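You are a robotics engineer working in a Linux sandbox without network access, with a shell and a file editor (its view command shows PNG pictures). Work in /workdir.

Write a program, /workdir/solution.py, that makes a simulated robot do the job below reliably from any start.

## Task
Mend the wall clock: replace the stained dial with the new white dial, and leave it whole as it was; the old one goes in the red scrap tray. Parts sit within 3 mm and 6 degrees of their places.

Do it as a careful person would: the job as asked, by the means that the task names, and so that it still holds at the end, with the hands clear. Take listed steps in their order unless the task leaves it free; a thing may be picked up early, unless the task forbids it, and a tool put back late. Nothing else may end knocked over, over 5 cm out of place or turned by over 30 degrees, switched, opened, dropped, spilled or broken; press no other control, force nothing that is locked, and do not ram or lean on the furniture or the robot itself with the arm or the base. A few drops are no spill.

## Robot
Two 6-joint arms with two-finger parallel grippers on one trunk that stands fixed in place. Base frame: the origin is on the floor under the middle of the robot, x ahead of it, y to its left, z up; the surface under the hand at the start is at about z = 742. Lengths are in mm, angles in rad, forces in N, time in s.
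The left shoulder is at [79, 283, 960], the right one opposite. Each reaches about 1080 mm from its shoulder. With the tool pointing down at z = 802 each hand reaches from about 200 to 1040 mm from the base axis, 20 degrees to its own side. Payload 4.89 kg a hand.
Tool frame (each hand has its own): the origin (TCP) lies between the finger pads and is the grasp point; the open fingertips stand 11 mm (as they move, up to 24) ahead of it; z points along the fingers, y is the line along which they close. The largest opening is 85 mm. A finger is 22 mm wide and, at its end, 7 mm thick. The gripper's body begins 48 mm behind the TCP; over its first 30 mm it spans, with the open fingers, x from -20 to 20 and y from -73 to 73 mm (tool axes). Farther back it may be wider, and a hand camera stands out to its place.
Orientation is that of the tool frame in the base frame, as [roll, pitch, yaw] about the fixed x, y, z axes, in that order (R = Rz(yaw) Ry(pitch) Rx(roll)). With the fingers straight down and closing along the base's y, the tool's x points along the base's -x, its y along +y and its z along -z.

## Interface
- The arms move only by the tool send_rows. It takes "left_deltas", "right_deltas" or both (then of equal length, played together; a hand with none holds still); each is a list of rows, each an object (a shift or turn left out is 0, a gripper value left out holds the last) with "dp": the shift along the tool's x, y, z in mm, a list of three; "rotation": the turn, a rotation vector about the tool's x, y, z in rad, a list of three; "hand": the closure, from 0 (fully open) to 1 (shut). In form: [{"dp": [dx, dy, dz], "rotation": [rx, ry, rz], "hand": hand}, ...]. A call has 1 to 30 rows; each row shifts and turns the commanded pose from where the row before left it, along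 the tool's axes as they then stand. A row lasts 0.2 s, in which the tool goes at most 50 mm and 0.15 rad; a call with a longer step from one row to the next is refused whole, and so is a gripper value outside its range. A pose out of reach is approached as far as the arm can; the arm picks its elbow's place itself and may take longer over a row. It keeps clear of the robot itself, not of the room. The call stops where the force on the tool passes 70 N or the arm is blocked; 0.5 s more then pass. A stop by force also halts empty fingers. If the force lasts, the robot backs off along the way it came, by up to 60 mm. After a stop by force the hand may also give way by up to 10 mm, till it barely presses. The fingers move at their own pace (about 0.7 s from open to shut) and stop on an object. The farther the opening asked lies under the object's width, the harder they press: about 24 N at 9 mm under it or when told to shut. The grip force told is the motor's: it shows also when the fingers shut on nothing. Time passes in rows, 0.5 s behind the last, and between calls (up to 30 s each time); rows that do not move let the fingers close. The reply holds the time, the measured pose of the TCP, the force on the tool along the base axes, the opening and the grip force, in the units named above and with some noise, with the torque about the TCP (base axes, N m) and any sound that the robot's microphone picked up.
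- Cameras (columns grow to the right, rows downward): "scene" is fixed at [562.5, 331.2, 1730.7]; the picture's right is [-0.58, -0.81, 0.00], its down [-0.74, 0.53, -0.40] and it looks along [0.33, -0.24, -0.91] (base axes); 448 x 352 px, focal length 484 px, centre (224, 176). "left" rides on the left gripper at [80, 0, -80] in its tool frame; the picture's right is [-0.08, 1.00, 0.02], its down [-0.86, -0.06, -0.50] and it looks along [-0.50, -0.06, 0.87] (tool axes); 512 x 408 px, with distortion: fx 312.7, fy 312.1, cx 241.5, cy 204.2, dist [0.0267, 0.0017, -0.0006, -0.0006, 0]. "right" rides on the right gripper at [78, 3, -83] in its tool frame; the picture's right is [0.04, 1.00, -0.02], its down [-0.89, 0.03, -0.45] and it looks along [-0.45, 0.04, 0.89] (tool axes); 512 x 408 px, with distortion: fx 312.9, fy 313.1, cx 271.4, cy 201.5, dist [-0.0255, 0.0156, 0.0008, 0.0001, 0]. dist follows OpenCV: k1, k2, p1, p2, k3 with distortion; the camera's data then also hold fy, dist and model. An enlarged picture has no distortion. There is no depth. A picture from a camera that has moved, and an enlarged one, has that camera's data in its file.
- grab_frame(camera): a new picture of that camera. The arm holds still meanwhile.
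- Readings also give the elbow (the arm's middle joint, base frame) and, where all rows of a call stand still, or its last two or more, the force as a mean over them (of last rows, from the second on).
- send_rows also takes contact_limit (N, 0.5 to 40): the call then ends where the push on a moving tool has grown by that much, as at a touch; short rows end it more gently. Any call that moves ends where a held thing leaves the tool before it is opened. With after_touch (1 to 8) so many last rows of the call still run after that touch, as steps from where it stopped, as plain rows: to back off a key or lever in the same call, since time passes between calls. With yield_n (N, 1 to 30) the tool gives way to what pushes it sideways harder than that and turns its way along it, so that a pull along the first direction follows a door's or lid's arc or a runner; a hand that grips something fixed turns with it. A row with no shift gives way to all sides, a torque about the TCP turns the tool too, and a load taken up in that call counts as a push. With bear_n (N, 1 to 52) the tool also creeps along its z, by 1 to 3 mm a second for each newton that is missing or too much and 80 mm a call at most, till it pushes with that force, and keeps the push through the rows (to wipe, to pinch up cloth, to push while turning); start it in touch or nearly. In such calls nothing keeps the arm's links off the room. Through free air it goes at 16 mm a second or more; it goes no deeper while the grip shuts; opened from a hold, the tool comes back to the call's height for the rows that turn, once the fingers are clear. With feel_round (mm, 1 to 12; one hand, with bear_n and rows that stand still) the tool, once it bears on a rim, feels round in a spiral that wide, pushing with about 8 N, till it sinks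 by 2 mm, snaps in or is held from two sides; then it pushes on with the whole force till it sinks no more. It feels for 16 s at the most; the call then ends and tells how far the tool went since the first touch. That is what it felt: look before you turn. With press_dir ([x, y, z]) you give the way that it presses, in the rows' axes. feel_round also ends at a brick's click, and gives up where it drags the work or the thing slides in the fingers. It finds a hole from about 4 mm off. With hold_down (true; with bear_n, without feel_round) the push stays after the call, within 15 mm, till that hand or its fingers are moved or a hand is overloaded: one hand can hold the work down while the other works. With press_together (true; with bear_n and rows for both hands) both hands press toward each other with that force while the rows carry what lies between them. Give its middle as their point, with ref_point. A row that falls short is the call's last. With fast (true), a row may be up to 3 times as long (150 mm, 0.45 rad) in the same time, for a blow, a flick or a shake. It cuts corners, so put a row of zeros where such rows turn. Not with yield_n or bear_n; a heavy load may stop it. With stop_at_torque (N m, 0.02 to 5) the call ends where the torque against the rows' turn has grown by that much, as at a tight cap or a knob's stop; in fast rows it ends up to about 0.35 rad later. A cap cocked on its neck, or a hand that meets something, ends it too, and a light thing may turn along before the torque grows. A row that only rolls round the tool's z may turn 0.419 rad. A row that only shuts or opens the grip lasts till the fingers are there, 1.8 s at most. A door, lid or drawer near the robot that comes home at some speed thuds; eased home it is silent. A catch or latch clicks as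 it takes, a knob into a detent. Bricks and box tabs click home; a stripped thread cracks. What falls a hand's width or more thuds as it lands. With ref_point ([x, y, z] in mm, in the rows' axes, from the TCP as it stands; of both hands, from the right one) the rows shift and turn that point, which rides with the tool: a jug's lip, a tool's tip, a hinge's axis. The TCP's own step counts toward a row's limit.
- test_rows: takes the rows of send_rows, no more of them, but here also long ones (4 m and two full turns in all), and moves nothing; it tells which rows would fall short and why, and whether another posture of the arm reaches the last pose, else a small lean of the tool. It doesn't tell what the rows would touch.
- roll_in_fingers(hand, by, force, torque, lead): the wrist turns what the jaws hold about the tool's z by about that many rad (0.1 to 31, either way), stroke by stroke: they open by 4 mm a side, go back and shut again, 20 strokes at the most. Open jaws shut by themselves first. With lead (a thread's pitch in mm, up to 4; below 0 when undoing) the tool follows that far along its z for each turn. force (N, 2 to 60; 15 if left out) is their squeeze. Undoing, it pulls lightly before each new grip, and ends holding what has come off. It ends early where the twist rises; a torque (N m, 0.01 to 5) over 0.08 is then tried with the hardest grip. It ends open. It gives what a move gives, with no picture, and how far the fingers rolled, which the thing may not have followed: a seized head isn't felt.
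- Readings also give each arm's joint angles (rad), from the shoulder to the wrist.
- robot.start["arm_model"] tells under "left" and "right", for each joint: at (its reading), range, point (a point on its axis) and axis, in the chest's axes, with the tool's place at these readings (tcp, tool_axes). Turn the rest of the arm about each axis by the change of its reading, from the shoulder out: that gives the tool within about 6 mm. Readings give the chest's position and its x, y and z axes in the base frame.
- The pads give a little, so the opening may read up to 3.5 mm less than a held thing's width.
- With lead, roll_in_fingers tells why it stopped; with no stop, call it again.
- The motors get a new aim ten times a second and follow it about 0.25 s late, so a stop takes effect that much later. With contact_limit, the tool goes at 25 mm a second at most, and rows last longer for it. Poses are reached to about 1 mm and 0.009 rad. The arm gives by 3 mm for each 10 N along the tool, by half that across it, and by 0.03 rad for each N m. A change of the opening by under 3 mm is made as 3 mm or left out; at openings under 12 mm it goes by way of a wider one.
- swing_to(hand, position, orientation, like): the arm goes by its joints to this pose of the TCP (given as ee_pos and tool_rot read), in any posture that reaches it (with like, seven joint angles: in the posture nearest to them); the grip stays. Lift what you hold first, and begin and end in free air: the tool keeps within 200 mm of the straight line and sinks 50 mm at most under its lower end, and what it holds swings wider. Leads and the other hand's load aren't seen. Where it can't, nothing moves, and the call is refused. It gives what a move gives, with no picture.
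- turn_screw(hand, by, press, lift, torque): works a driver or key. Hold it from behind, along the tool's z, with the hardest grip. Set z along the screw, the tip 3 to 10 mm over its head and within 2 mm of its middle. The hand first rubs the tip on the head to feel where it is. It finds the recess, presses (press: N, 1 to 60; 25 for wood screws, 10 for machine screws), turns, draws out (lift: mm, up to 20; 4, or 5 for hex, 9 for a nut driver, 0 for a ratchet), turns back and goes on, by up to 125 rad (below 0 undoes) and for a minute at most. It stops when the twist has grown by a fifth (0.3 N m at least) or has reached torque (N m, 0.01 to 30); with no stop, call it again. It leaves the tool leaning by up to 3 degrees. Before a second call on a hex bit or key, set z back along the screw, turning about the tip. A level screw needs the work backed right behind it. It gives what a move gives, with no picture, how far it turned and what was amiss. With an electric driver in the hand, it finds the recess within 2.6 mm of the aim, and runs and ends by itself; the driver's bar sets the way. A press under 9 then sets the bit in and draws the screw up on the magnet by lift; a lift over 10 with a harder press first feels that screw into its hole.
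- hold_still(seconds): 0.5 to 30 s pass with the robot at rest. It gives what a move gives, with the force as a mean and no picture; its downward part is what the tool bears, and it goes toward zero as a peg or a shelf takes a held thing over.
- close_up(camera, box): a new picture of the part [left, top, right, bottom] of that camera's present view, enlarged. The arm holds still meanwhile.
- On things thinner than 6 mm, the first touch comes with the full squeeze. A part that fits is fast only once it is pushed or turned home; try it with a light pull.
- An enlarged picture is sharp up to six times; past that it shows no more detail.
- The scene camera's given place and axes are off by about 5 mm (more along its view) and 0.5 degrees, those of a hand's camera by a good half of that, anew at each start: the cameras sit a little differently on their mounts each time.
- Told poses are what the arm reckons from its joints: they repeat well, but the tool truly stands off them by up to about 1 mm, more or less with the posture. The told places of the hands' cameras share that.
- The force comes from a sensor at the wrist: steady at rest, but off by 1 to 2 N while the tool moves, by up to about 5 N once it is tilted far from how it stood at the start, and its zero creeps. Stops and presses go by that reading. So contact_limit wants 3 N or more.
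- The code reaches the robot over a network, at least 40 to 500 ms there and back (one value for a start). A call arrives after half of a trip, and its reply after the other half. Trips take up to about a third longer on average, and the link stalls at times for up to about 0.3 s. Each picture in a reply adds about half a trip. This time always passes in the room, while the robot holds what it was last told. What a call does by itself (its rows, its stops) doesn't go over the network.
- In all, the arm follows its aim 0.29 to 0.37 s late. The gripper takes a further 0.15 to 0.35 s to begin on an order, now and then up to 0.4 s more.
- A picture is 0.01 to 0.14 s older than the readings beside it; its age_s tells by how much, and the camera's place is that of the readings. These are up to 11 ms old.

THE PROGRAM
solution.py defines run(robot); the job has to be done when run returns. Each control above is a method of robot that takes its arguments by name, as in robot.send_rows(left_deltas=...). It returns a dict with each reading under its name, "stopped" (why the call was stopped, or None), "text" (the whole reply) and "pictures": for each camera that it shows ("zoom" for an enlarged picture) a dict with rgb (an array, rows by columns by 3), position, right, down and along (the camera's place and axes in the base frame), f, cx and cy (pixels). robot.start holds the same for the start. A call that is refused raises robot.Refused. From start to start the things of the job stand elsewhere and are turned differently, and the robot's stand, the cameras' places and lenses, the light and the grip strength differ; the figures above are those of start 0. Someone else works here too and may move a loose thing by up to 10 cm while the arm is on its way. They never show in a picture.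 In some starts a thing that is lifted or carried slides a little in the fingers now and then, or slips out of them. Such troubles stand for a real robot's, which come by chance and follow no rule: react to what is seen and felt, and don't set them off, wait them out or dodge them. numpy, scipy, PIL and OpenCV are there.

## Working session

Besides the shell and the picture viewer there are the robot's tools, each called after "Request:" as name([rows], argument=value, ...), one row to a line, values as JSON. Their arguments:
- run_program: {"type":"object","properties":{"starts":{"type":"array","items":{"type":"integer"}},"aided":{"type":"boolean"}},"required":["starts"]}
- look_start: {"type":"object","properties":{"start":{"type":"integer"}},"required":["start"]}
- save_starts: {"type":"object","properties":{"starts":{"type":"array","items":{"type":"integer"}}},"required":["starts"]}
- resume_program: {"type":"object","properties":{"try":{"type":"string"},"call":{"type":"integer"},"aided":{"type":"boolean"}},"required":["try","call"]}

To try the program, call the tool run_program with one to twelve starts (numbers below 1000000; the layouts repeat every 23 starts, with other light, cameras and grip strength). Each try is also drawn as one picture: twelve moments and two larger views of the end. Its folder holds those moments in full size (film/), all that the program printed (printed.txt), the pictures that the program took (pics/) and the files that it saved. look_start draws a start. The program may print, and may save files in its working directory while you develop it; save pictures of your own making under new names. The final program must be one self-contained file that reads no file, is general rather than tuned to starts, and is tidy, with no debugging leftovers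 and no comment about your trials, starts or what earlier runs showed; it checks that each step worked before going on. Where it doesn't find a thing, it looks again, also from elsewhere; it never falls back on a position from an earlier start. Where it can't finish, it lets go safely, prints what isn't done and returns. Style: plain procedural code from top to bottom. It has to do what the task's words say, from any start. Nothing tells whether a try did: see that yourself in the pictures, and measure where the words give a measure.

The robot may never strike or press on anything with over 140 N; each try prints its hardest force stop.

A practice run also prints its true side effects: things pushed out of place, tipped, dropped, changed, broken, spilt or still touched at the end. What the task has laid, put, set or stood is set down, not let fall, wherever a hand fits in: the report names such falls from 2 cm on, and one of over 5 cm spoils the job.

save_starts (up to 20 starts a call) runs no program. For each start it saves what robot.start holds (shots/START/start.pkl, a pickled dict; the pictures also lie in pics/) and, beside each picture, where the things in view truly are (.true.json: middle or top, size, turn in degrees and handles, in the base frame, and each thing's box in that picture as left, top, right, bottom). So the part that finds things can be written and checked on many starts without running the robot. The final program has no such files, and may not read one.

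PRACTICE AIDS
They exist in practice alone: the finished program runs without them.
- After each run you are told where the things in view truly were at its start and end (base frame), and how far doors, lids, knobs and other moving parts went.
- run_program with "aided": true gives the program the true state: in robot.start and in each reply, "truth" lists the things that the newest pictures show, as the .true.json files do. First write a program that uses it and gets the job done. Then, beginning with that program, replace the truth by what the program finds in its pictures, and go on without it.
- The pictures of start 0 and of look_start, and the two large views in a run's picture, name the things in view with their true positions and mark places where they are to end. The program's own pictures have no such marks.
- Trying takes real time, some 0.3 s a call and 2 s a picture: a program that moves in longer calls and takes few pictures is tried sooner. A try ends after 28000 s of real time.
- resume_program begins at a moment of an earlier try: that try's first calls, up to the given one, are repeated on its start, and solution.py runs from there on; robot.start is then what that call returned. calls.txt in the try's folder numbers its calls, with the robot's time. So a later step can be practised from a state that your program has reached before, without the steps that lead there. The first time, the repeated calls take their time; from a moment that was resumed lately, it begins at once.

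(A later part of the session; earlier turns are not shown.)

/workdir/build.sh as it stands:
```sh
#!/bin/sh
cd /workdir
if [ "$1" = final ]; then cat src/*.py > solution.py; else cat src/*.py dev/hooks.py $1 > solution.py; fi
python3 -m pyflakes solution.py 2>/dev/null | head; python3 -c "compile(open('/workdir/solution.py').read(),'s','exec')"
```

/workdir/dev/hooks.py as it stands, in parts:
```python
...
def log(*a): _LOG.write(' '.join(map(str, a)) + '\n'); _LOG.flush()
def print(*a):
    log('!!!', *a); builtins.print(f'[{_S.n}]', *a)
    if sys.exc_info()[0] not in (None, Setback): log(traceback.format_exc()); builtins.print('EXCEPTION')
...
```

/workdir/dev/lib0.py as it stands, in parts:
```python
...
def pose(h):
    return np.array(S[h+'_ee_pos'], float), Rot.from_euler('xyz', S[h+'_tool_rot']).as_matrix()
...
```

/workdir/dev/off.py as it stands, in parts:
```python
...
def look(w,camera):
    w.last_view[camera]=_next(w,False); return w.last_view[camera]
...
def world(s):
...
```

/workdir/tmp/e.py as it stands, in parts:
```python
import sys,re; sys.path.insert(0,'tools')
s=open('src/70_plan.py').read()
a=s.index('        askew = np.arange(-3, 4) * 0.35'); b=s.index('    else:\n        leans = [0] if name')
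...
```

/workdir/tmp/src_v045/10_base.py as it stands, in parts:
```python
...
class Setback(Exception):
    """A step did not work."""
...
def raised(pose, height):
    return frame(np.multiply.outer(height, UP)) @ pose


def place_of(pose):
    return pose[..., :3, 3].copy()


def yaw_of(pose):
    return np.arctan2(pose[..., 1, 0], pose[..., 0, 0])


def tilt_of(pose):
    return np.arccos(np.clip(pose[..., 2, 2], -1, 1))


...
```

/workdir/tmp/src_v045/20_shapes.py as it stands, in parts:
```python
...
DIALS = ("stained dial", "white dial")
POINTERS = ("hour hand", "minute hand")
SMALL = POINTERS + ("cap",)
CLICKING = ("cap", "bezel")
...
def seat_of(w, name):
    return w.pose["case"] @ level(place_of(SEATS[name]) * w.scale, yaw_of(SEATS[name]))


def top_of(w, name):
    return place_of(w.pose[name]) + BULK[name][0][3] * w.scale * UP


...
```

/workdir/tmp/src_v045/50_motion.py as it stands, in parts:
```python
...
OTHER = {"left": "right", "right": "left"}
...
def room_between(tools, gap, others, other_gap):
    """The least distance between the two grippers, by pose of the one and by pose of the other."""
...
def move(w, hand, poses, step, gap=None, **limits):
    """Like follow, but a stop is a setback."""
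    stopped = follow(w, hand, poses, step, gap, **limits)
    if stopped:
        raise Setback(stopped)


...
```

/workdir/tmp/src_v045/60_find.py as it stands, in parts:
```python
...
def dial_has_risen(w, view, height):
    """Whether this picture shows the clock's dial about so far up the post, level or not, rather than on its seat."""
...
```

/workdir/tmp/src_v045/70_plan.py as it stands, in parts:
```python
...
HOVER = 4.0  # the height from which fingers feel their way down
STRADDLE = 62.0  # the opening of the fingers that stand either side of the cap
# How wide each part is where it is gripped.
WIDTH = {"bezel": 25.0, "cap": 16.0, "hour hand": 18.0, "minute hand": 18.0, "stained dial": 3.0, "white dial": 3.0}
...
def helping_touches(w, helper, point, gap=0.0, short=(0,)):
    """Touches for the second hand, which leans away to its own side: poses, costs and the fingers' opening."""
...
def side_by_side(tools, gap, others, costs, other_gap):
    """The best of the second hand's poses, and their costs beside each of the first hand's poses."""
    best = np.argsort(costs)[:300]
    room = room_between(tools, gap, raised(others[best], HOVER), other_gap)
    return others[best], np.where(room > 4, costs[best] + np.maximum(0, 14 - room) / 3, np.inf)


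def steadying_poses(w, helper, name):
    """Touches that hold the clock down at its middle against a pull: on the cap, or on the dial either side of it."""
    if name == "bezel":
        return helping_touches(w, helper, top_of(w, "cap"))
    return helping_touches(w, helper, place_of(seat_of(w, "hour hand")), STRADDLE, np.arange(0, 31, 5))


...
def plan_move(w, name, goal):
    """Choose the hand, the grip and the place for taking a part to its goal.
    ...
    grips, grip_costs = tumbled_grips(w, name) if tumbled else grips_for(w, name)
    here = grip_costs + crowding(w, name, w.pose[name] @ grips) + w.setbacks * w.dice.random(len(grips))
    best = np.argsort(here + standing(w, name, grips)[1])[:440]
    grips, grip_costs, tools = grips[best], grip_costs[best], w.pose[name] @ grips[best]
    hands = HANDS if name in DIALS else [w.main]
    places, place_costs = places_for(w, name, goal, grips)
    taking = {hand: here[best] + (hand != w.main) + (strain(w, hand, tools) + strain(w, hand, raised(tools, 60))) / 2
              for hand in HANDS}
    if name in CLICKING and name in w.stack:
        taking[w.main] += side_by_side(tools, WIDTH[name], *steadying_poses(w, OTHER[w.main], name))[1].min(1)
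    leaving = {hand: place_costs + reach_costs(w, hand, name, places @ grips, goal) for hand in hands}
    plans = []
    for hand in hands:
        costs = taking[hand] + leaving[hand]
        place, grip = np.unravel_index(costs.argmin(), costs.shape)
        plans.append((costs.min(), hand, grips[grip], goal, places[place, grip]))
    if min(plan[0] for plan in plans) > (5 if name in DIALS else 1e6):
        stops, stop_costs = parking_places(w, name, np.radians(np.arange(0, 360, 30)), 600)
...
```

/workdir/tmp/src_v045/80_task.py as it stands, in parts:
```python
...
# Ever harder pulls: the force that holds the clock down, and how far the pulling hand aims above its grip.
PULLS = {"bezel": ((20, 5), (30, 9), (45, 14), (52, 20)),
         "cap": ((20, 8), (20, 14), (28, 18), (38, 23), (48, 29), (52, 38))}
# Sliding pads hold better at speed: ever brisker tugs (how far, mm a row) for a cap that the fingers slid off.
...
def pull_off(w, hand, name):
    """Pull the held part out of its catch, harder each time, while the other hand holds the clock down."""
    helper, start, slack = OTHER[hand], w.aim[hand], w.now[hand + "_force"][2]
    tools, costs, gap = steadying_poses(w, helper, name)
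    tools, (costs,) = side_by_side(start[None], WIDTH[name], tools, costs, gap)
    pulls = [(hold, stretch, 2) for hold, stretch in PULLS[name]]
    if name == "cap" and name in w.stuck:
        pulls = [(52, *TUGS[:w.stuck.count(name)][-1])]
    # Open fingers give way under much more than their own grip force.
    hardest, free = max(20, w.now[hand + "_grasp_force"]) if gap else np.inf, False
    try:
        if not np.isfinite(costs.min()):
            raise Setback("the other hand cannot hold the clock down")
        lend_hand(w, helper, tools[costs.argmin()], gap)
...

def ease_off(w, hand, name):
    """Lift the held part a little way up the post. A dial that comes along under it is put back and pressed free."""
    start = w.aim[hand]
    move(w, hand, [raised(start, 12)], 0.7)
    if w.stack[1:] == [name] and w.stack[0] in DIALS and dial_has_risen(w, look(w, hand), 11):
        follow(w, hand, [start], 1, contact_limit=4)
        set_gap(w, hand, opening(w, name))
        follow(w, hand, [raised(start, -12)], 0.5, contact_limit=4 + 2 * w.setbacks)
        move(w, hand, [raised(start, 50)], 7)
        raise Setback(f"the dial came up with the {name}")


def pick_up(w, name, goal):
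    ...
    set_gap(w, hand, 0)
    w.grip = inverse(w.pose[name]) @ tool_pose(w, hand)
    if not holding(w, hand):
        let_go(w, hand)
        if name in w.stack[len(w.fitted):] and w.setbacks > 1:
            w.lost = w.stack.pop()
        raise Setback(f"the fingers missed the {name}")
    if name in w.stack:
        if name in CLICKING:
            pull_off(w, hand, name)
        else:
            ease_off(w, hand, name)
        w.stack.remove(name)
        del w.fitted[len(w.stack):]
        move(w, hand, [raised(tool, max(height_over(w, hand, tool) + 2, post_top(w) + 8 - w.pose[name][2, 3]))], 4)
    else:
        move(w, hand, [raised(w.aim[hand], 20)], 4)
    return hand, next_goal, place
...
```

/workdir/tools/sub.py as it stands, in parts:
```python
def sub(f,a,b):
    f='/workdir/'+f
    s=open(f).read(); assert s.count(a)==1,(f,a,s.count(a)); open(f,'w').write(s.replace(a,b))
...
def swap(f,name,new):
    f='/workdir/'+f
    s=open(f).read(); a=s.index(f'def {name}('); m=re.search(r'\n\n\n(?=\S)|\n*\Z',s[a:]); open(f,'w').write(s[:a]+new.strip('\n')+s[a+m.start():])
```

View /workdir/tmp/t137.png

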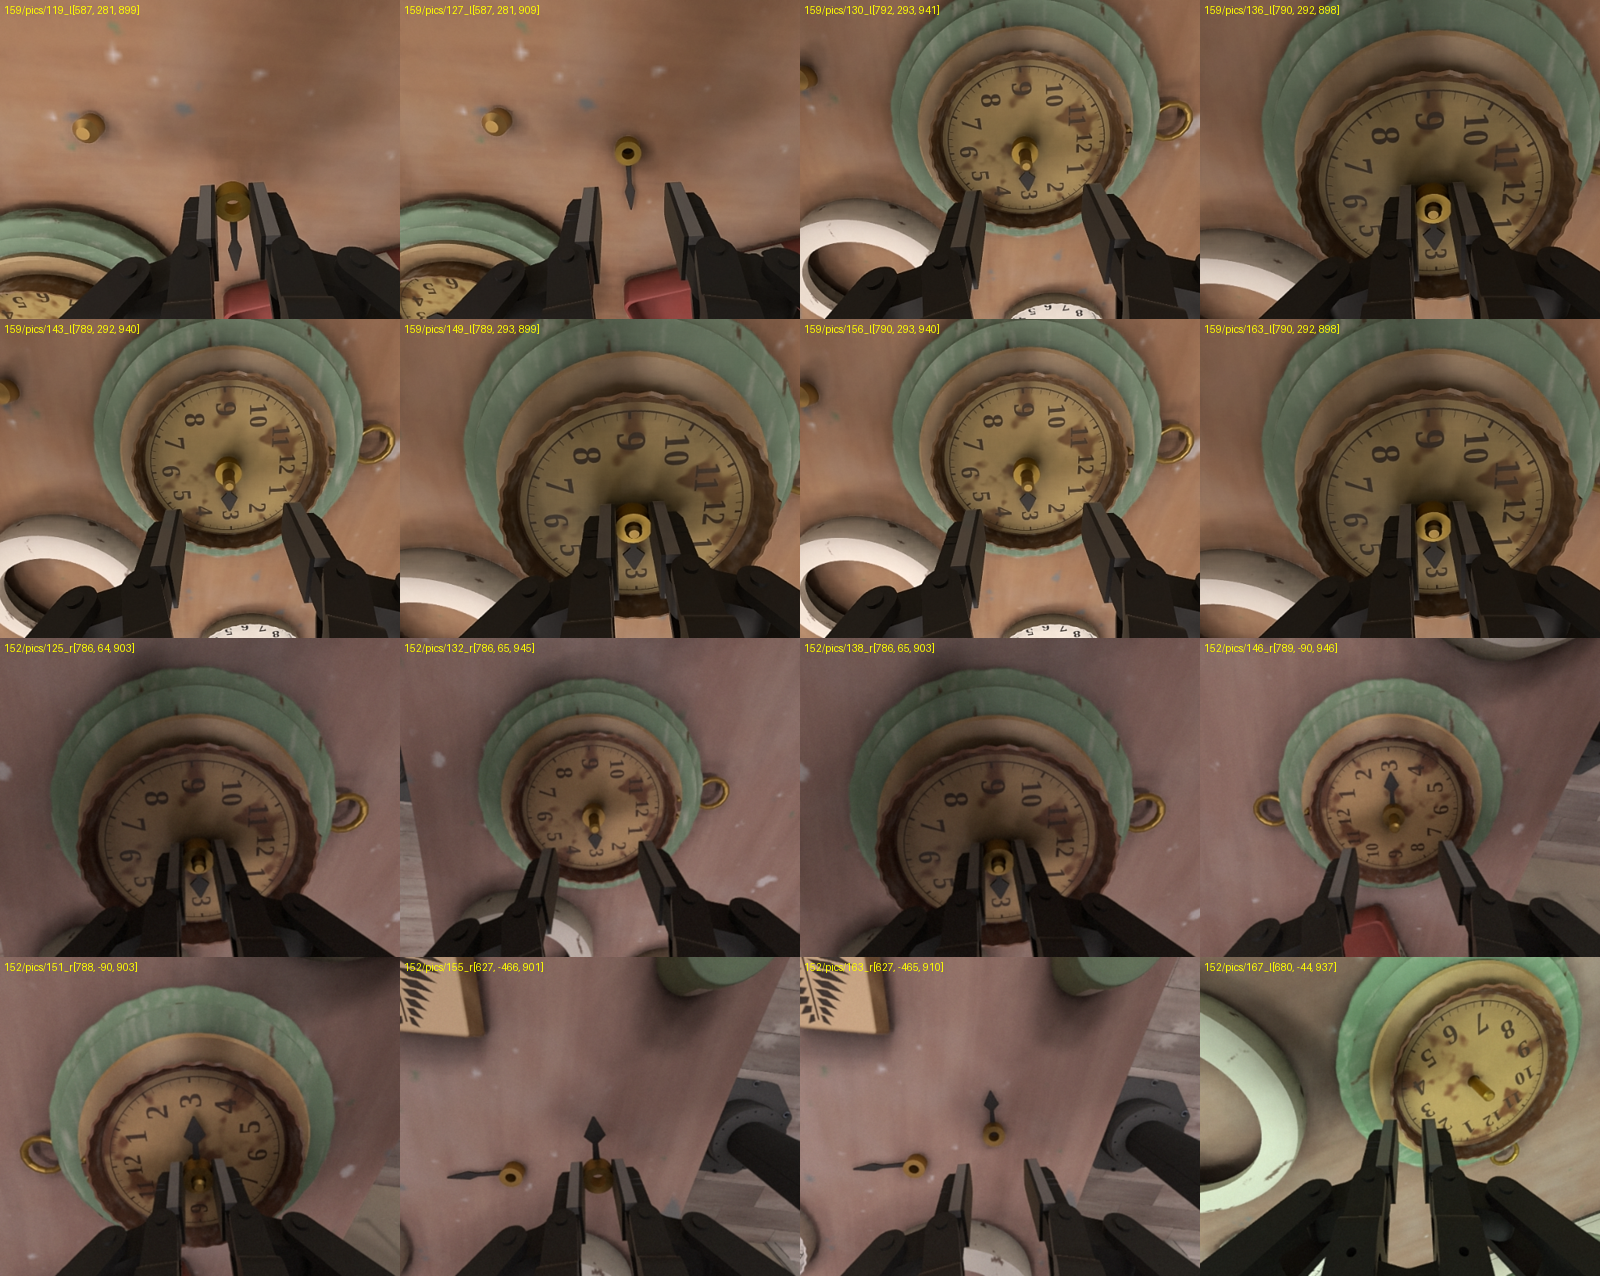

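```bash
cd /workdir; cat > solution.py <<'E'
def run(robot):
    r = robot.grab_frame(camera="left")
    print(r["left_ee_pos"], r["left_force"], r["left_finger_gap"], r["left_grasp_force"])
    for t in r["truth"]:
        if t["name"] in ("stained dial", "hour hand", "clock case"):
            print({k: v for k, v in t.items() if k in ("name", "centre", "tilt", "foot_top_z", "yaw", "size")})
E
cat dev/probe_head.py
```

```text
import numpy as np
from scipy.spatial.transform import Rotation as Ro
np.set_printoptions(precision=1,suppress=True)
def run(robot):
    S={'r':robot.start}
    def R(h): return Ro.from_euler('xyz',S['r'][h+'_tool_rot']).as_matrix()
    def tell(tag,h='left'):
        r=S['r']; print(tag,r[h+'_ee_pos'],r[h+'_force'],r[h+'_finger_gap'],r[h+'_grasp_force'],(r['stopped'] or '')[27:60],[l for l in r['text'].splitlines() if l.startswith('heard')]); return 'pop' in r['text'] or r[h+'_finger_gap']<5
    def go(d=(0,0,0),rot=(0,0,0),n=1,h='left',still=3,**k):
        S['r']=robot.send_rows(**{h+'_deltas':[{'dp':(R(h).T@np.array(d)/n).tolist(),'rotation':(np.array(rot)/n).tolist()}]*n+[{}]*still},**k); return tell(f'{np.round(d,1)} {rot if any(rot) else ""}',h)
    def gap(g,h='left'): S['r']=robot.send_rows(**{h+'_deltas':[{'hand':1-g/85},{}]})
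    def bear(f,h='right'): S['r']=robot.send_rows(**{h+'_deltas':[{}]*12},bear_n=f,press_dir=(-R(h)[2]).tolist(),hold_down=True)
    def show():
        T={t['name']:t for t in robot.grab_frame(camera='left')['truth']}
        print({k[:7]:(T[k]['centre'],T[k]['tilt'],T[k]['yaw']) for k in('brass hand cap','minute hand','clock case') if k in T})
    def to(z,**k): return go((632.0-S['r']['left_ee_pos'][0],354.3-S['r']['left_ee_pos'][1],round(z-S['r']['left_ee_pos'][2],1)),n=6,**k)
```

Request:
resume_program(try="046_start159", call=105, aided=true)

```text
start 159: the program crashed; ended at 239 s after 1 calls; force stops 0; side effects: ck hour is still touched; picture: runs/047_start159/film.png
truly, at the start (base frame, mm): clock case middle [831.0, 223.0, 771.0], turned -73.0 degrees; white dial middle [913.0, -20.0, 749.0], turned -155.0 degrees; hour hand middle [822.0, 207.0, 779.0], turned -163.0 degrees; minute hand middle [838.0, 225.0, 789.0], turned -73.0 degrees; brass hand cap middle [818.0, 219.0, 801.0], turned -73.0 degrees; cream bezel middle [818.0, 219.0, 781.0], turned -73.0 degrees; stained dial middle [822.0, 220.0, 779.0], turned -73.0 degrees; scrap top [795.0, 463.0, 746.0], turned -55.0 degrees; red scrap tray middle [795.0, 463.0, 754.0], turned -55.0 degrees; green paint sample middle [702.0, -217.0, 762.0], turned -106.0 degrees; fern stamp middle [793.0, -147.0, 754.0], turned 16.0 degrees; blue paint sample middle [703.0, -317.0, 762.0], turned -45.0 degrees
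truly, at the end (base frame, mm): clock case middle [830.0, 223.0, 771.0], turned -72.0 degrees; white dial middle [913.0, -20.0, 749.0], turned -155.0 degrees; hour hand middle [822.0, 207.0, 792.0], turned -162.0 degrees; minute hand middle [679.0, 315.0, 747.0], turned -72.0 degrees; brass hand cap middle [660.0, 224.0, 749.0], turned -74.0 degrees; cream bezel middle [708.0, 45.0, 757.0], turned -72.0 degrees; stained dial middle [822.0, 221.0, 792.0], turned -72.0 degrees; red scrap tray middle [795.0, 463.0, 754.0], turned -55.0 degrees; leaflet middle [1085.0, 381.0, 875.0], turned -85.0 degrees; fern stamp middle [793.0, -147.0, 754.0], turned 16.0 degrees
Traceback (most recent call last):
  File "solution.py", line 3, in run
    print(r["left_ee_pos"], r["left_force"], r["left_finger_gap"], r["left_grasp_force"])
          ~^^^^^^^^^^^^^^^
KeyError: 'left_ee_pos'
```

```bash
cd /workdir; cat > dev/ph2.py <<'E'
import numpy as np
from scipy.spatial.transform import Rotation as Ro
np.set_printoptions(precision=1,suppress=True)
def run(robot):
    S={'r':robot.start}; h=HAND
    def R(): return Ro.from_euler('xyz',S['r'][h+'_tool_rot']).as_matrix()
    def st(): r=S['r']; return f"{r[h+'_ee_pos']} F{r[h+'_force']} g{r[h+'_finger_gap']}/{r[h+'_grasp_force']} {(r['stopped'] or '')[27:60]}"
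    def go(d=(0,0,0),rot=(0,0,0),n=1,still=2,**k):
        S['r']=robot.send_rows(**{h+'_deltas':[{'dp':(R().T@np.array(d)/n).tolist(),'rotation':(np.array(rot)/n).tolist()}]*n+[{}]*still},**k)
    def gap(g): S['r']=robot.send_rows(**{h+'_deltas':[{'hand':1-g/85},{},{}]})
    def show():
        T={t['name']:t for t in robot.grab_frame(camera=h)['truth']}
        return {k[:7]:(T[k]['foot_top_z'],T[k]['tilt'],T[k]['yaw']) for k in('stained dial','hour hand') if k in T}
E
(echo "HAND='left'"; cat dev/ph2.py; cat <<'E'
    print('start',st(),show())
    for dz in (0,0.7,1.4,2.1,3,0,-0.7):
        go((0,0,dz)); gap(0); a=st(); go((0,0,6),n=8); print(dz,a,show()); go((0,0,-6),n=8); gap(31.5); go((0,0,-dz))
E
) > solution.py
```

```text
(no output)
```

Request:
resume_program(try="046_start159", call=103, aided=true)

```text
start 159: the program ran to its end; ended at 327 s after 50 calls; force stops 0; side effects: the hand isn't clear of ck old dial; picture: runs/048_start159/film.png
truly, at the start (base frame, mm): clock case middle [831.0, 223.0, 771.0], turned -73.0 degrees; white dial middle [913.0, -20.0, 749.0], turned -155.0 degrees; hour hand middle [822.0, 207.0, 779.0], turned -163.0 degrees; minute hand middle [838.0, 225.0, 789.0], turned -73.0 degrees; brass hand cap middle [818.0, 219.0, 801.0], turned -73.0 degrees; cream bezel middle [818.0, 219.0, 781.0], turned -73.0 degrees; stained dial middle [822.0, 220.0, 779.0], turned -73.0 degrees; scrap top [795.0, 463.0, 746.0], turned -55.0 degrees; red scrap tray middle [795.0, 463.0, 754.0], turned -55.0 degrees; green paint sample middle [702.0, -217.0, 762.0], turned -106.0 degrees; fern stamp middle [793.0, -147.0, 754.0], turned 16.0 degrees; blue paint sample middle [703.0, -317.0, 762.0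], turned -45.0 degrees
truly, at the end (base frame, mm): clock case middle [831.0, 223.0, 771.0], turned -72.0 degrees; white dial middle [913.0, -20.0, 749.0], turned -155.0 degrees; hour hand middle [822.0, 207.0, 779.0], turned -162.0 degrees; minute hand middle [679.0, 315.0, 747.0], turned -72.0 degrees; brass hand cap middle [660.0, 224.0, 749.0], turned -74.0 degrees; cream bezel middle [708.0, 45.0, 757.0], turned -72.0 degrees; stained dial middle [822.0, 220.0, 779.0], turned -72.0 degrees; red scrap tray middle [795.0, 463.0, 754.0], turned -55.0 degrees; leaflet middle [1085.0, 381.0, 875.0], turned -85.0 degrees; fern stamp middle [793.0, -147.0, 754.0], turned 16.0 degrees
start [818.2, 218.3, 799.2] F[0.1, -0.2, 0.3] g30.8/0.1  {'stained': ([772.0, 787.0], 0, -72.0), 'hour ha': ([775.0, 784.0], 0, -161.0)}
0 [818.3, 218.3, 799.3] F[0.4, -0.7, 0.3] g16.8/32.4  {'stained': ([772.0, 787.0], 0, -72.0), 'hour ha': ([780.0, 790.0], 0, -162.0)}
0.7 [818.4, 218.4, 799.8] F[-0.3, -0.6, 0.2] g16.8/31.7  {'stained': ([772.0, 787.0], 0, -72.0), 'hour ha': ([780.0, 789.0], 0, -162.0)}
1.4 [818.2, 218.7, 801.2] F[0.1, -0.2, -0.2] g16.8/31.3  {'stained': ([776.0, 792.0], 1, -72.0), 'hour ha': ([779.0, 789.0], 0, -162.0)}
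2.1 [818.7, 218.2, 802.1] F[0.3, -1.0, 0.0] g16.8/31.3  {'stained': ([772.0, 787.0], 0, -72.0), 'hour ha': ([780.0, 789.0], 0, -162.0)}
3 [818.7, 218.6, 802.6] F[0.1, -0.5, -0.1] g16.8/32.5  {'stained': ([777.0, 792.0], 0, -72.0), 'hour ha': ([780.0, 789.0], 0, -162.0)}
0 [818.7, 218.6, 799.9] F[-0.2, -1.3, 0.3] g16.8/32.2  {'stained': ([772.0, 787.0], 0, -72.0), 'hour ha': ([780.0, 789.0], 0, -162.0)}
-0.7 [818.8, 218.5, 798.6] F[0.2, -0.8, 0.4] g16.8/32.0  {'stained': ([772.0, 787.0], 0, -72.0), 'hour ha': ([780.0, 789.0], 0, -162.0)}
```

```bash
cd /workdir; (echo "HAND='left'"; cat dev/ph2.py; cat <<'E'
    print('start',st(),show())
    go((0,0,-9),n=12); print('low',st(),show())
    for a in (0.03,0.03,0.03,0.03,0.04,-0.16,-0.08,-0.08,0.16):
        go(rot=(0,0,a),n=2); print(a,st(),S['r']['left_torque'],show())
E
) > solution.py
```

```text
(no output)
```

Request:
resume_program(try="046_start159", call=105, aided=true)

```text
start 159: the program ran to its end; ended at 264 s after 21 calls; force stops 0; side effects: ck hour is still touched; picture: runs/049_start159/film.png
truly, at the start (base frame, mm): clock case middle [831.0, 223.0, 771.0], turned -73.0 degrees; white dial middle [913.0, -20.0, 749.0], turned -155.0 degrees; hour hand middle [822.0, 207.0, 779.0], turned -163.0 degrees; minute hand middle [838.0, 225.0, 789.0], turned -73.0 degrees; brass hand cap middle [818.0, 219.0, 801.0], turned -73.0 degrees; cream bezel middle [818.0, 219.0, 781.0], turned -73.0 degrees; stained dial middle [822.0, 220.0, 779.0], turned -73.0 degrees; scrap top [795.0, 463.0, 746.0], turned -55.0 degrees; red scrap tray middle [795.0, 463.0, 754.0], turned -55.0 degrees; green paint sample middle [702.0, -217.0, 762.0], turned -106.0 degrees; fern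 stamp middle [793.0, -147.0, 754.0], turned 16.0 degrees; blue paint sample middle [703.0, -317.0, 762.0], turned -45.0 degrees
truly, at the end (base frame, mm): clock case middle [831.0, 223.0, 771.0], turned -73.0 degrees; white dial middle [913.0, -20.0, 749.0], turned -155.0 degrees; hour hand middle [823.0, 207.0, 783.0], turned -156.0 degrees; minute hand middle [679.0, 315.0, 747.0], turned -72.0 degrees; brass hand cap middle [660.0, 224.0, 749.0], turned -74.0 degrees; cream bezel middle [708.0, 45.0, 757.0], turned -72.0 degrees; stained dial middle [822.0, 220.0, 779.0], turned -74.0 degrees; red scrap tray middle [795.0, 463.0, 754.0], turned -55.0 degrees; leaflet middle [1085.0, 381.0, 875.0], turned -85.0 degrees; fern stamp middle [793.0, -147.0, 754.0], turned 16.0 degrees
start [818.2, 218.4, 812.0] F[0.3, -1.0, -0.8] g16.8/32.1  {'stained': ([784.0, 799.0], 0, -72.0), 'hour ha': ([787.0, 796.0], 0, -162.0)}
low [818.3, 218.4, 803.8] F[-0.3, -0.7, -0.6] g16.8/31.4  {'stained': ([776.0, 791.0], 0, -72.0), 'hour ha': ([779.0, 788.0], 0, -162.0)}
0.03 [818.1, 218.7, 803.7] F[-1.4, 0.5, -0.3] g16.8/31.5  [0.07, 0.0, 0.14] {'stained': ([775.0, 791.0], 1, -73.0), 'hour ha': ([779.0, 788.0], 0, -163.0)}
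0.03 [818.8, 218.1, 803.7] F[-0.2, -1.0, -0.1] g16.8/31.7  [0.15, 0.0, 0.17] {'stained': ([775.0, 792.0], 1, -74.0), 'hour ha': ([779.0, 788.0], 0, -164.0)}
0.03 [818.8, 218.2, 803.7] F[-0.2, -0.6, 0.1] g16.8/32.0  [0.06, 0.01, 0.13] {'stained': ([775.0, 792.0], 1, -74.0), 'hour ha': ([778.0, 788.0], 1, -164.0)}
0.03 [818.7, 218.1, 803.6] F[-0.1, -0.4, -0.4] g16.8/31.8  [0.06, 0.0, 0.09] {'stained': ([774.0, 793.0], 2, -74.0), 'hour ha': ([778.0, 788.0], 1, -164.0)}
0.04 [818.7, 218.1, 803.6] F[-0.1, -0.5, -0.3] g16.8/32.1  [0.04, -0.02, 0.02] {'stained': ([772.0, 787.0], 0, -74.0), 'hour ha': ([778.0, 788.0], 1, -166.0)}
-0.16 [818.8, 218.2, 803.5] F[0.2, -0.4, 0.1] g16.8/31.5  [0.06, 0.03, 0.01] {'stained': ([772.0, 787.0], 0, -74.0), 'hour ha': ([778.0, 788.0], 1, -157.0)}
-0.08 [818.8, 218.1, 803.4] F[0.2, -0.8, 0.0] g16.8/31.9  [0.11, 0.03, 0.0] {'stained': ([772.0, 787.0], 0, -74.0), 'hour ha': ([778.0, 788.0], 1, -152.0)}
-0.08 [818.8, 218.2, 803.3] F[-0.1, -0.8, -0.2] g16.8/31.7  [0.12, -0.02, 0.02] {'stained': ([772.0, 787.0], 0, -74.0), 'hour ha': ([778.0, 788.0], 1, -148.0)}
0.16 [818.8, 218.2, 803.7] F[-0.4, -0.9, 0.2] g16.8/32.1  [0.14, -0.06, 0.0] {'stained': ([772.0, 787.0], 0, -74.0), 'hour ha': ([778.0, 788.0], 1, -156.0)}
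```

```bash
cd /workdir; (echo "HAND='left'"; cat dev/ph2.py; cat <<'E'
    def up(): return show()['stained'][0][1]>789
    home=np.array(S['r']['left_ee_pos'])-[0,0,12.7]
    for k in range(22):
        if up():
            out=[]
            for sign in (1,-1,1,-1)[k%2:]:
                go((0,0,-11),n=6); go((0,0,3),(0,0,0.25*sign),n=5,still=0); go((0,0,8),(0,0,-0.25*sign),n=8); out.append(up())
                if not out[-1]: break
            print(k,'clung; after twists still:',out,show()['hour ha'][2])
        else: print(k,'free',end='; ')
        yaw=show()['hour ha'][2]; go(rot=(0,0,np.radians(yaw+162)),n=3)
        go(home-S['r']['left_ee_pos'],n=8); gap(31.5); go(rot=(0,0,-np.radians(yaw+162)),n=3,still=15); gap(0); go((0,0,12),n=18)
E
) > solution.py
```

```text
(no output)
```

Request:
resume_program(try="046_start159", call=105, aided=true)

```text
start 159: the program ran to its end; ended at 762 s after 228 calls; force stops 0; side effects: ck hour is still touched; picture: runs/050_start159/film.png
truly, at the start (base frame, mm): clock case middle [831.0, 223.0, 771.0], turned -73.0 degrees; white dial middle [913.0, -20.0, 749.0], turned -155.0 degrees; hour hand middle [822.0, 207.0, 779.0], turned -163.0 degrees; minute hand middle [838.0, 225.0, 789.0], turned -73.0 degrees; brass hand cap middle [818.0, 219.0, 801.0], turned -73.0 degrees; cream bezel middle [818.0, 219.0, 781.0], turned -73.0 degrees; stained dial middle [822.0, 220.0, 779.0], turned -73.0 degrees; scrap top [795.0, 463.0, 746.0], turned -55.0 degrees; red scrap tray middle [795.0, 463.0, 754.0], turned -55.0 degrees; green paint sample middle [702.0, -217.0, 762.0], turned -106.0 degrees; fern stamp middle [793.0, -147.0, 754.0], turned 16.0 degrees; blue paint sample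 middle [703.0, -317.0, 762.0], turned -45.0 degrees
truly, at the end (base frame, mm): clock case middle [831.0, 222.0, 771.0], turned -75.0 degrees; white dial middle [913.0, -20.0, 749.0], turned -155.0 degrees; hour hand middle [821.0, 207.0, 792.0], turned -162.0 degrees; minute hand middle [679.0, 315.0, 747.0], turned -72.0 degrees; brass hand cap middle [660.0, 224.0, 749.0], turned -74.0 degrees; cream bezel middle [708.0, 45.0, 757.0], turned -72.0 degrees; stained dial middle [821.0, 222.0, 779.0], turned -43.0 degrees; red scrap tray middle [795.0, 463.0, 754.0], turned -55.0 degrees; leaflet middle [1085.0, 381.0, 875.0], turned -85.0 degrees; fern stamp middle [793.0, -147.0, 754.0], turned 16.0 degrees
0 clung; after twists still: [True, False] -150.0
1 free; 2 free; 3 free; 4 clung; after twists still: [True, True, False] -161.0
5 free; 6 free; 7 free; 8 free; 9 free; 10 free; 11 free; 12 free; 13 free; 14 clung; after twists still: [True, True, True, False] -161.0
15 clung; after twists still: [True, True, False] -162.0
16 free; 17 free; 18 free; 19 free; 20 free; 21 free;
```

```bash
cd /workdir; python3 - <<'E'
import sys; sys.path.insert(0,'tools')
from sub import sub, swap
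swap('src/80_task.py','ease_off','''def ease_off(w, hand, name):
    """Lift the held part a little way up the post. If the dial comes along under it, both are put back."""
    move(w, hand, [raised(w.aim[hand], 12)], 0.7)
    if name in POINTERS and w.stack[0] in DIALS and dial_has_risen(w, look(w, hand), 11):
        w.stuck.append(name)
        raise Setback(f"the dial came up with the {name}")
''')
sub('src/80_task.py','''        if name in CLICKING:
            pull_off''','''        if sits_fast(w, name):
            pull_off''')
sub('src/80_task.py','''    pulls = [(hold, stretch, 2) for hold, stretch in PULLS[name]]''','''    pulls = [(hold, stretch, 2) for hold, stretch in (HUB_PULLS if name in SMALL else BEZEL_PULLS)]''')
sub('src/80_task.py','''PULLS = {"bezel": ((20, 5), (30, 9), (45, 14), (52, 20)),
         "cap": ((20, 8), (20, 14), (28, 18), (38, 23), (48, 29), (52, 38))}''','''BEZEL_PULLS = ((20, 5), (30, 9), (45, 14), (52, 20))
HUB_PULLS = ((20, 8), (20, 14), (28, 18), (38, 23), (48, 29), (52, 38))''')
sub('src/70_plan.py','''    if name in CLICKING and name in w.stack:
''','''    if sits_fast(w, name):
''')
sub('src/70_plan.py','''def steadying_poses(w, helper, name):
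    """Touches that hold the clock down at its middle against a pull: on the cap, or on the dial either side of it."""''','''def sits_fast(w, name):
    """Whether a part comes off the clock only while the other hand holds the rest down."""
    return name in w.stack and name in (*CLICKING, *w.stuck)


def steadying_poses(w, helper, name):
    """Touches that hold the clock down at its middle against a pull: on the cap, or on the dial round the post."""''')
sub('src/70_plan.py','stand either side of the cap','stand either side of the post')
E
cat dev/p1.py | head -20; cat > dev/q5.py <<'E'
exec(open('/workdir/dev/off.py').read())
for s in range(23):
    w=world(s); w.setbacks=1; out=[]
    for stack in (['stained dial','hour hand','minute hand','cap'],['stained dial','hour hand','minute hand'],['stained dial','hour hand']):
        for n in set(w.stack)-set(stack): w.pose.pop(n)
        w.stack=stack; name=stack[-1]
        try:
            hand,grip,goal,place=(w.stuck.append(name),plan_move(w,name,'bench'))[1]
            t,c=side_by_side((w.pose[name]@grip)[None],WIDTH[name],*steadying_poses(w,OTHER[hand],name)); k=c[0].argmin()
            out.append(f"{name[:4]} cost {c.min():.1f} n {np.isfinite(c).sum()} room {room_between((w.pose[name]@grip)[None],WIDTH[name],t[k][None],STRADDLE)[0,0]:.0f} yaw {np.degrees(yaw_of(grip)):.0f} lean {np.pi-tilt_of(grip):.2f}")
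        except Setback as e: out.append('NONE')
    print(s,' | '.join(out))
E
OMP_NUM_THREADS=1 python3 dev/q5.py
```

```text
from off import *
import os,copy
def W(s):
    p=f'/workdir/tmp/w{s}.pkl'
    if not os.path.exists(p): w=world(s); w.last_view={}; pickle.dump(w,open(p,'wb'))
    return pickle.load(open(p,'rb'))
if __name__=='__main__':
  for s in map(int,sys.argv[1:]):
    w=W(s); print(s,place_of(w.pose['case'])[:2],end=' ')
    for name in ('bezel','cap'):
        t=time.time()
        try: hand,grip,g2,place=plan_move(w,name,'bench')
        except Setback as e: print('!!',e,end=' '); w.stack.remove(name); w.pose[name]=level((500,0,742)); continue
        S=steadying_poses(w,OTHER[hand],name); tool=(w.pose[name]@grip)[None]
        P,(c,)=side_by_side(tool,WIDTH[name],*S); p=P[c.argmin()]
        at=apply(inverse(w.pose["case"])@p,np.array([[-10.5*np.sign(p[2,0]),0,tip_length(S[2])]]))[0]
        print(f'[{name} n{np.isfinite(S[1]).sum()} {hand[0]} mylean{grip[2,0]:.2f} c{c.min():.1f} lean{np.arcsin(p[2,0]):.1f} room{room_between(tool,WIDTH[name],p[None],S[2])[0,0]:.0f} r{np.hypot(*at[:2]):.0f} dir{np.degrees(np.arctan2(p[1,2],p[0,2])):.0f} span{posture(w,OTHER[hand],p)[0]:.0f} {time.time()-t:.1f}s]',end=' ')
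        w.stack.remove(name); w.pose[name]=place
    print()
0 cap cost 4.6 n 12 room 8 yaw 120 lean 0.15 | minu cost 9.4 n 3 room 8 yaw 20 lean 0.00 | hour cost 4.8 n 24 room 6 yaw 180 lean 0.15
1 cap cost 4.5 n 11 room 14 yaw 120 lean 0.15 | minu cost 6.2 n 3 room 7 yaw -40 lean 0.30 | hour cost 4.8 n 25 room 6 yaw 180 lean 0.15
2 cap cost 3.8 n 25 room 6 yaw -90 lean 0.15 | minu cost 6.1 n 17 room 8 yaw -20 lean 0.15 | hour cost 4.7 n 14 room 6 yaw -0 lean 0.15
3 cap cost 5.3 n 9 room 15 yaw 120 lean 0.15 | minu cost 7.4 n 2 room 8 yaw -40 lean 0.30 | hour cost 5.1 n 18 room 7 yaw 180 lean 0.15
4 cap cost 4.6 n 14 room 8 yaw 120 lean 0.15 | minu cost 5.0 n 66 room 6 yaw 40 lean 0.30 | hour cost 4.9 n 20 room 7 yaw 180 lean 0.15
5 cap cost 4.8 n 2 room 9 yaw 90 lean 0.00 | minu cost 6.0 n 42 room 8 yaw 40 lean 0.30 | hour cost 4.8 n 9 room 6 yaw 180 lean 0.15
6 cap cost 4.5 n 8 room 13 yaw 120 lean 0.15 | minu cost 8.2 n 2 room 7 yaw 180 lean 0.30 | hour cost 4.3 n 17 room 7 yaw 180 lean 0.15
7 cap cost 4.6 n 13 room 8 yaw 120 lean 0.15 | minu cost 5.1 n 69 room 6 yaw 40 lean 0.30 | hour cost 4.9 n 15 room 7 yaw 180 lean 0.15
8 cap cost 4.2 n 15 room 14 yaw 120 lean 0.15 | minu cost 8.4 n 11 room 7 yaw 180 lean 0.30 | hour cost 4.7 n 28 room 6 yaw 180 lean 0.15
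9 cap cost 4.6 n 11 room 9 yaw 120 lean 0.15 | minu cost 9.6 n 3 room 7 yaw 180 lean 0.30 | hour cost 4.5 n 20 room 7 yaw 180 lean 0.15
10 cap cost 4.2 n 4 room 9 yaw 90 lean 0.00 | minu cost 7.7 n 8 room 7 yaw 20 lean 0.15 | hour cost 4.1 n 12 room 8 yaw 180 lean 0.15
11 cap cost 4.7 n 10 room 9 yaw 60 lean 0.00 | minu cost 7.6 n 3 room 7 yaw 180 lean 0.30 | hour cost 5.3 n 9 room 5 yaw 180 lean 0.15
12 cap cost 4.1 n 20 room 13 yaw -90 lean 0.15 | minu cost 9.3 n 1 room 7 yaw 0 lean 0.00 | hour cost 4.1 n 18 room 7 yaw -0 lean 0.30
13 cap cost 4.1 n 14 room 6 yaw 90 lean 0.15 | minu cost 4.8 n 13 room 7 yaw 60 lean 0.15 | hour cost 4.4 n 9 room 6 yaw 180 lean 0.15
14 cap cost 3.9 n 28 room 9 yaw -90 lean 0.15 | minu cost 5.3 n 26 room 7 yaw -40 lean 0.15 | hour cost 3.7 n 33 room 8 yaw -0 lean 0.30
15 cap cost 4.3 n 8 room 9 yaw 60 lean 0.00 | minu cost 6.9 n 3 room 7 yaw 180 lean 0.30 | hour cost 5.7 n 5 room 6 yaw 180 lean 0.15
16 cap cost 4.3 n 23 room 8 yaw -60 lean 0.00 | minu cost 6.5 n 12 room 7 yaw 180 lean 0.30 | hour cost 4.1 n 20 room 8 yaw 20 lean 0.15
17 cap cost 4.6 n 11 room 9 yaw -60 lean 0.00 | minu cost 5.5 n 16 room 7 yaw -20 lean 0.15 | hour cost 5.2 n 8 room 6 yaw -0 lean 0.15
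18 cap cost 4.3 n 18 room 9 yaw -60 lean 0.00 | minu cost 8.2 n 1 room 8 yaw 0 lean 0.00 | hour cost 5.1 n 9 room 6 yaw -0 lean 0.15
19 cap cost 6.8 n 13 room 15 yaw 180 lean 0.30 | minu cost 8.7 n 16 room 8 yaw -0 lean 0.15 | hour cost 10.5 n 4 room 4 yaw 20 lean 0.30
20 cap cost 4.3 n 2 room 9 yaw 90 lean 0.00 | minu cost 6.2 n 29 room 6 yaw 20 lean 0.30 | hour cost 4.1 n 9 room 8 yaw 180 lean 0.15
21 cap cost 4.7 n 4 room 9 yaw 60 lean 0.00 | minu cost 6.0 n 25 room 6 yaw 20 lean 0.30 | hour cost 5.5 n 3 room 4 yaw 180 lean 0.15
22 cap cost 3.9 n 19 room 13 yaw 90 lean 0.15 | minu cost 9.2 n 4 room 8 yaw 0 lean 0.00 | hour cost 5.5 n 9 room 7 yaw 180 lean 0.15
```

```bash
cd /workdir; python3 - <<'E'
import sys; sys.path.insert(0,'tools')
from sub import sub, swap
swap('src/70_plan.py','steadying_poses','''def steadying_poses(w, helper, name):
    """Touches that hold the clock down near its middle against a pull: on the cap, or on the dial."""
    if name == "bezel":
        return helping_touches(w, helper, top_of(w, "cap"))
    gap, short = (STRADDLE, np.arange(0, 31, 5)) if name == "cap" else (0.0, (28, 32, 36))
    return helping_touches(w, helper, place_of(seat_of(w, "hour hand")), gap, short)
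''')
sub('src/70_plan.py','stand either side of the post','stand either side of the cap')
sub('dev/q5.py',"(['stained dial','hour hand','minute hand','cap'],","(")
sub('dev/q5.py',"STRADDLE","0")
E
OMP_NUM_THREADS=1 python3 dev/q5.py | sed 's/ cost//g; s/ lean//g'
```

```text
0 minu 13.7 n 16 room 4 yaw 20 0.00 | hour 14.0 n 2 room 7 yaw 180 0.00
1 minu 13.6 n 13 room 6 yaw 40 0.00 | hour 15.4 n 2 room 7 yaw 180 0.00
2 minu 12.6 n 7 room 8 yaw -20 0.00 | hour 11.0 n 7 room 6 yaw 0 0.00
3 minu 16.7 n 7 room 6 yaw 0 0.00 | hour 13.1 n 3 room 8 yaw 180 0.00
4 minu 13.0 n 16 room 8 yaw 20 0.00 | hour 14.1 n 3 room 4 yaw 180 0.30
5 minu 15.9 n 3 room 5 yaw 180 0.30 | hour 12.8 n 4 room 8 yaw 180 0.00
6 minu 13.7 n 12 room 5 yaw 20 0.00 | hour 13.3 n 4 room 8 yaw 180 0.00
7 minu 13.2 n 15 room 8 yaw 20 0.00 | hour 14.4 n 3 room 4 yaw 180 0.30
8 minu 15.9 n 6 room 6 yaw 180 0.30 | hour 14.6 n 2 room 7 yaw 180 0.00
9 minu 13.8 n 13 room 7 yaw 20 0.00 | hour 13.9 n 3 room 7 yaw 180 0.00
10 minu 13.3 n 9 room 6 yaw 20 0.00 | hour 12.3 n 3 room 10 yaw 180 0.00
11 minu 13.0 n 13 room 6 yaw 20 0.00 | hour 12.2 n 7 room 3 yaw 180 0.30
12 minu 13.0 n 13 room 6 yaw 0 0.00 | hour 10.9 n 5 room 5 yaw -0 0.15
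13 minu 12.6 n 8 room 4 yaw 20 0.00 | hour 12.5 n 4 room 9 yaw 180 0.00
14 minu 12.9 n 12 room 6 yaw -20 0.00 | hour 10.7 n 7 room 6 yaw 0 0.00
15 minu 13.3 n 12 room 5 yaw 0 0.00 | hour 11.7 n 7 room 3 yaw 180 0.30
16 minu 13.0 n 15 room 6 yaw 0 0.00 | hour 11.7 n 4 room 4 yaw 0 0.00
17 minu 13.2 n 12 room 6 yaw 0 0.00 | hour 11.7 n 2 room 5 yaw 0 0.00
18 minu 12.6 n 14 room 8 yaw 0 0.00 | hour 11.6 n 3 room 4 yaw 0 0.00
19 minu 14.0 n 10 room 6 yaw 0 0.00 | hour 15.7 n 2 room 4 yaw 20 0.00
20 minu 13.0 n 8 room 6 yaw 20 0.00 | hour 12.3 n 3 room 10 yaw 180 0.00
21 minu 12.8 n 8 room 6 yaw 20 0.00 | hour 13.4 n 2 room 7 yaw 180 0.00
22 minu 13.4 n 16 room 6 yaw 0 0.00 | hour 12.4 n 2 room 5 yaw 180 0.15
```

```bash
cd /workdir; python3 - <<'E'
import sys; sys.path.insert(0,'tools')
from sub import sub, swap
swap('src/70_plan.py','steadying_poses','''def steadying_poses(w, helper, name):
    """Touches that hold the clock down at its middle against a pull: on the cap, or on the dial round the post."""
    if name == "bezel":
        return helping_touches(w, helper, top_of(w, "cap"))
    return helping_touches(w, helper, place_of(seat_of(w, "hour hand")), STRADDLE, np.arange(0, 31, 5))
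''')
sub('src/70_plan.py','stand either side of the cap','stand either side of the post')
E
cat > dev/cling.py <<'E'

_risen = dial_has_risen
def dial_has_risen(w, view, height):
    r = _risen(w, view, height); log('  dial_has_risen', r)
    if r: builtins.print('REAL CLING')
    return r or w.held == 'hour hand'
E
./build.sh dev/cling.py
```

```text
(no output)
```

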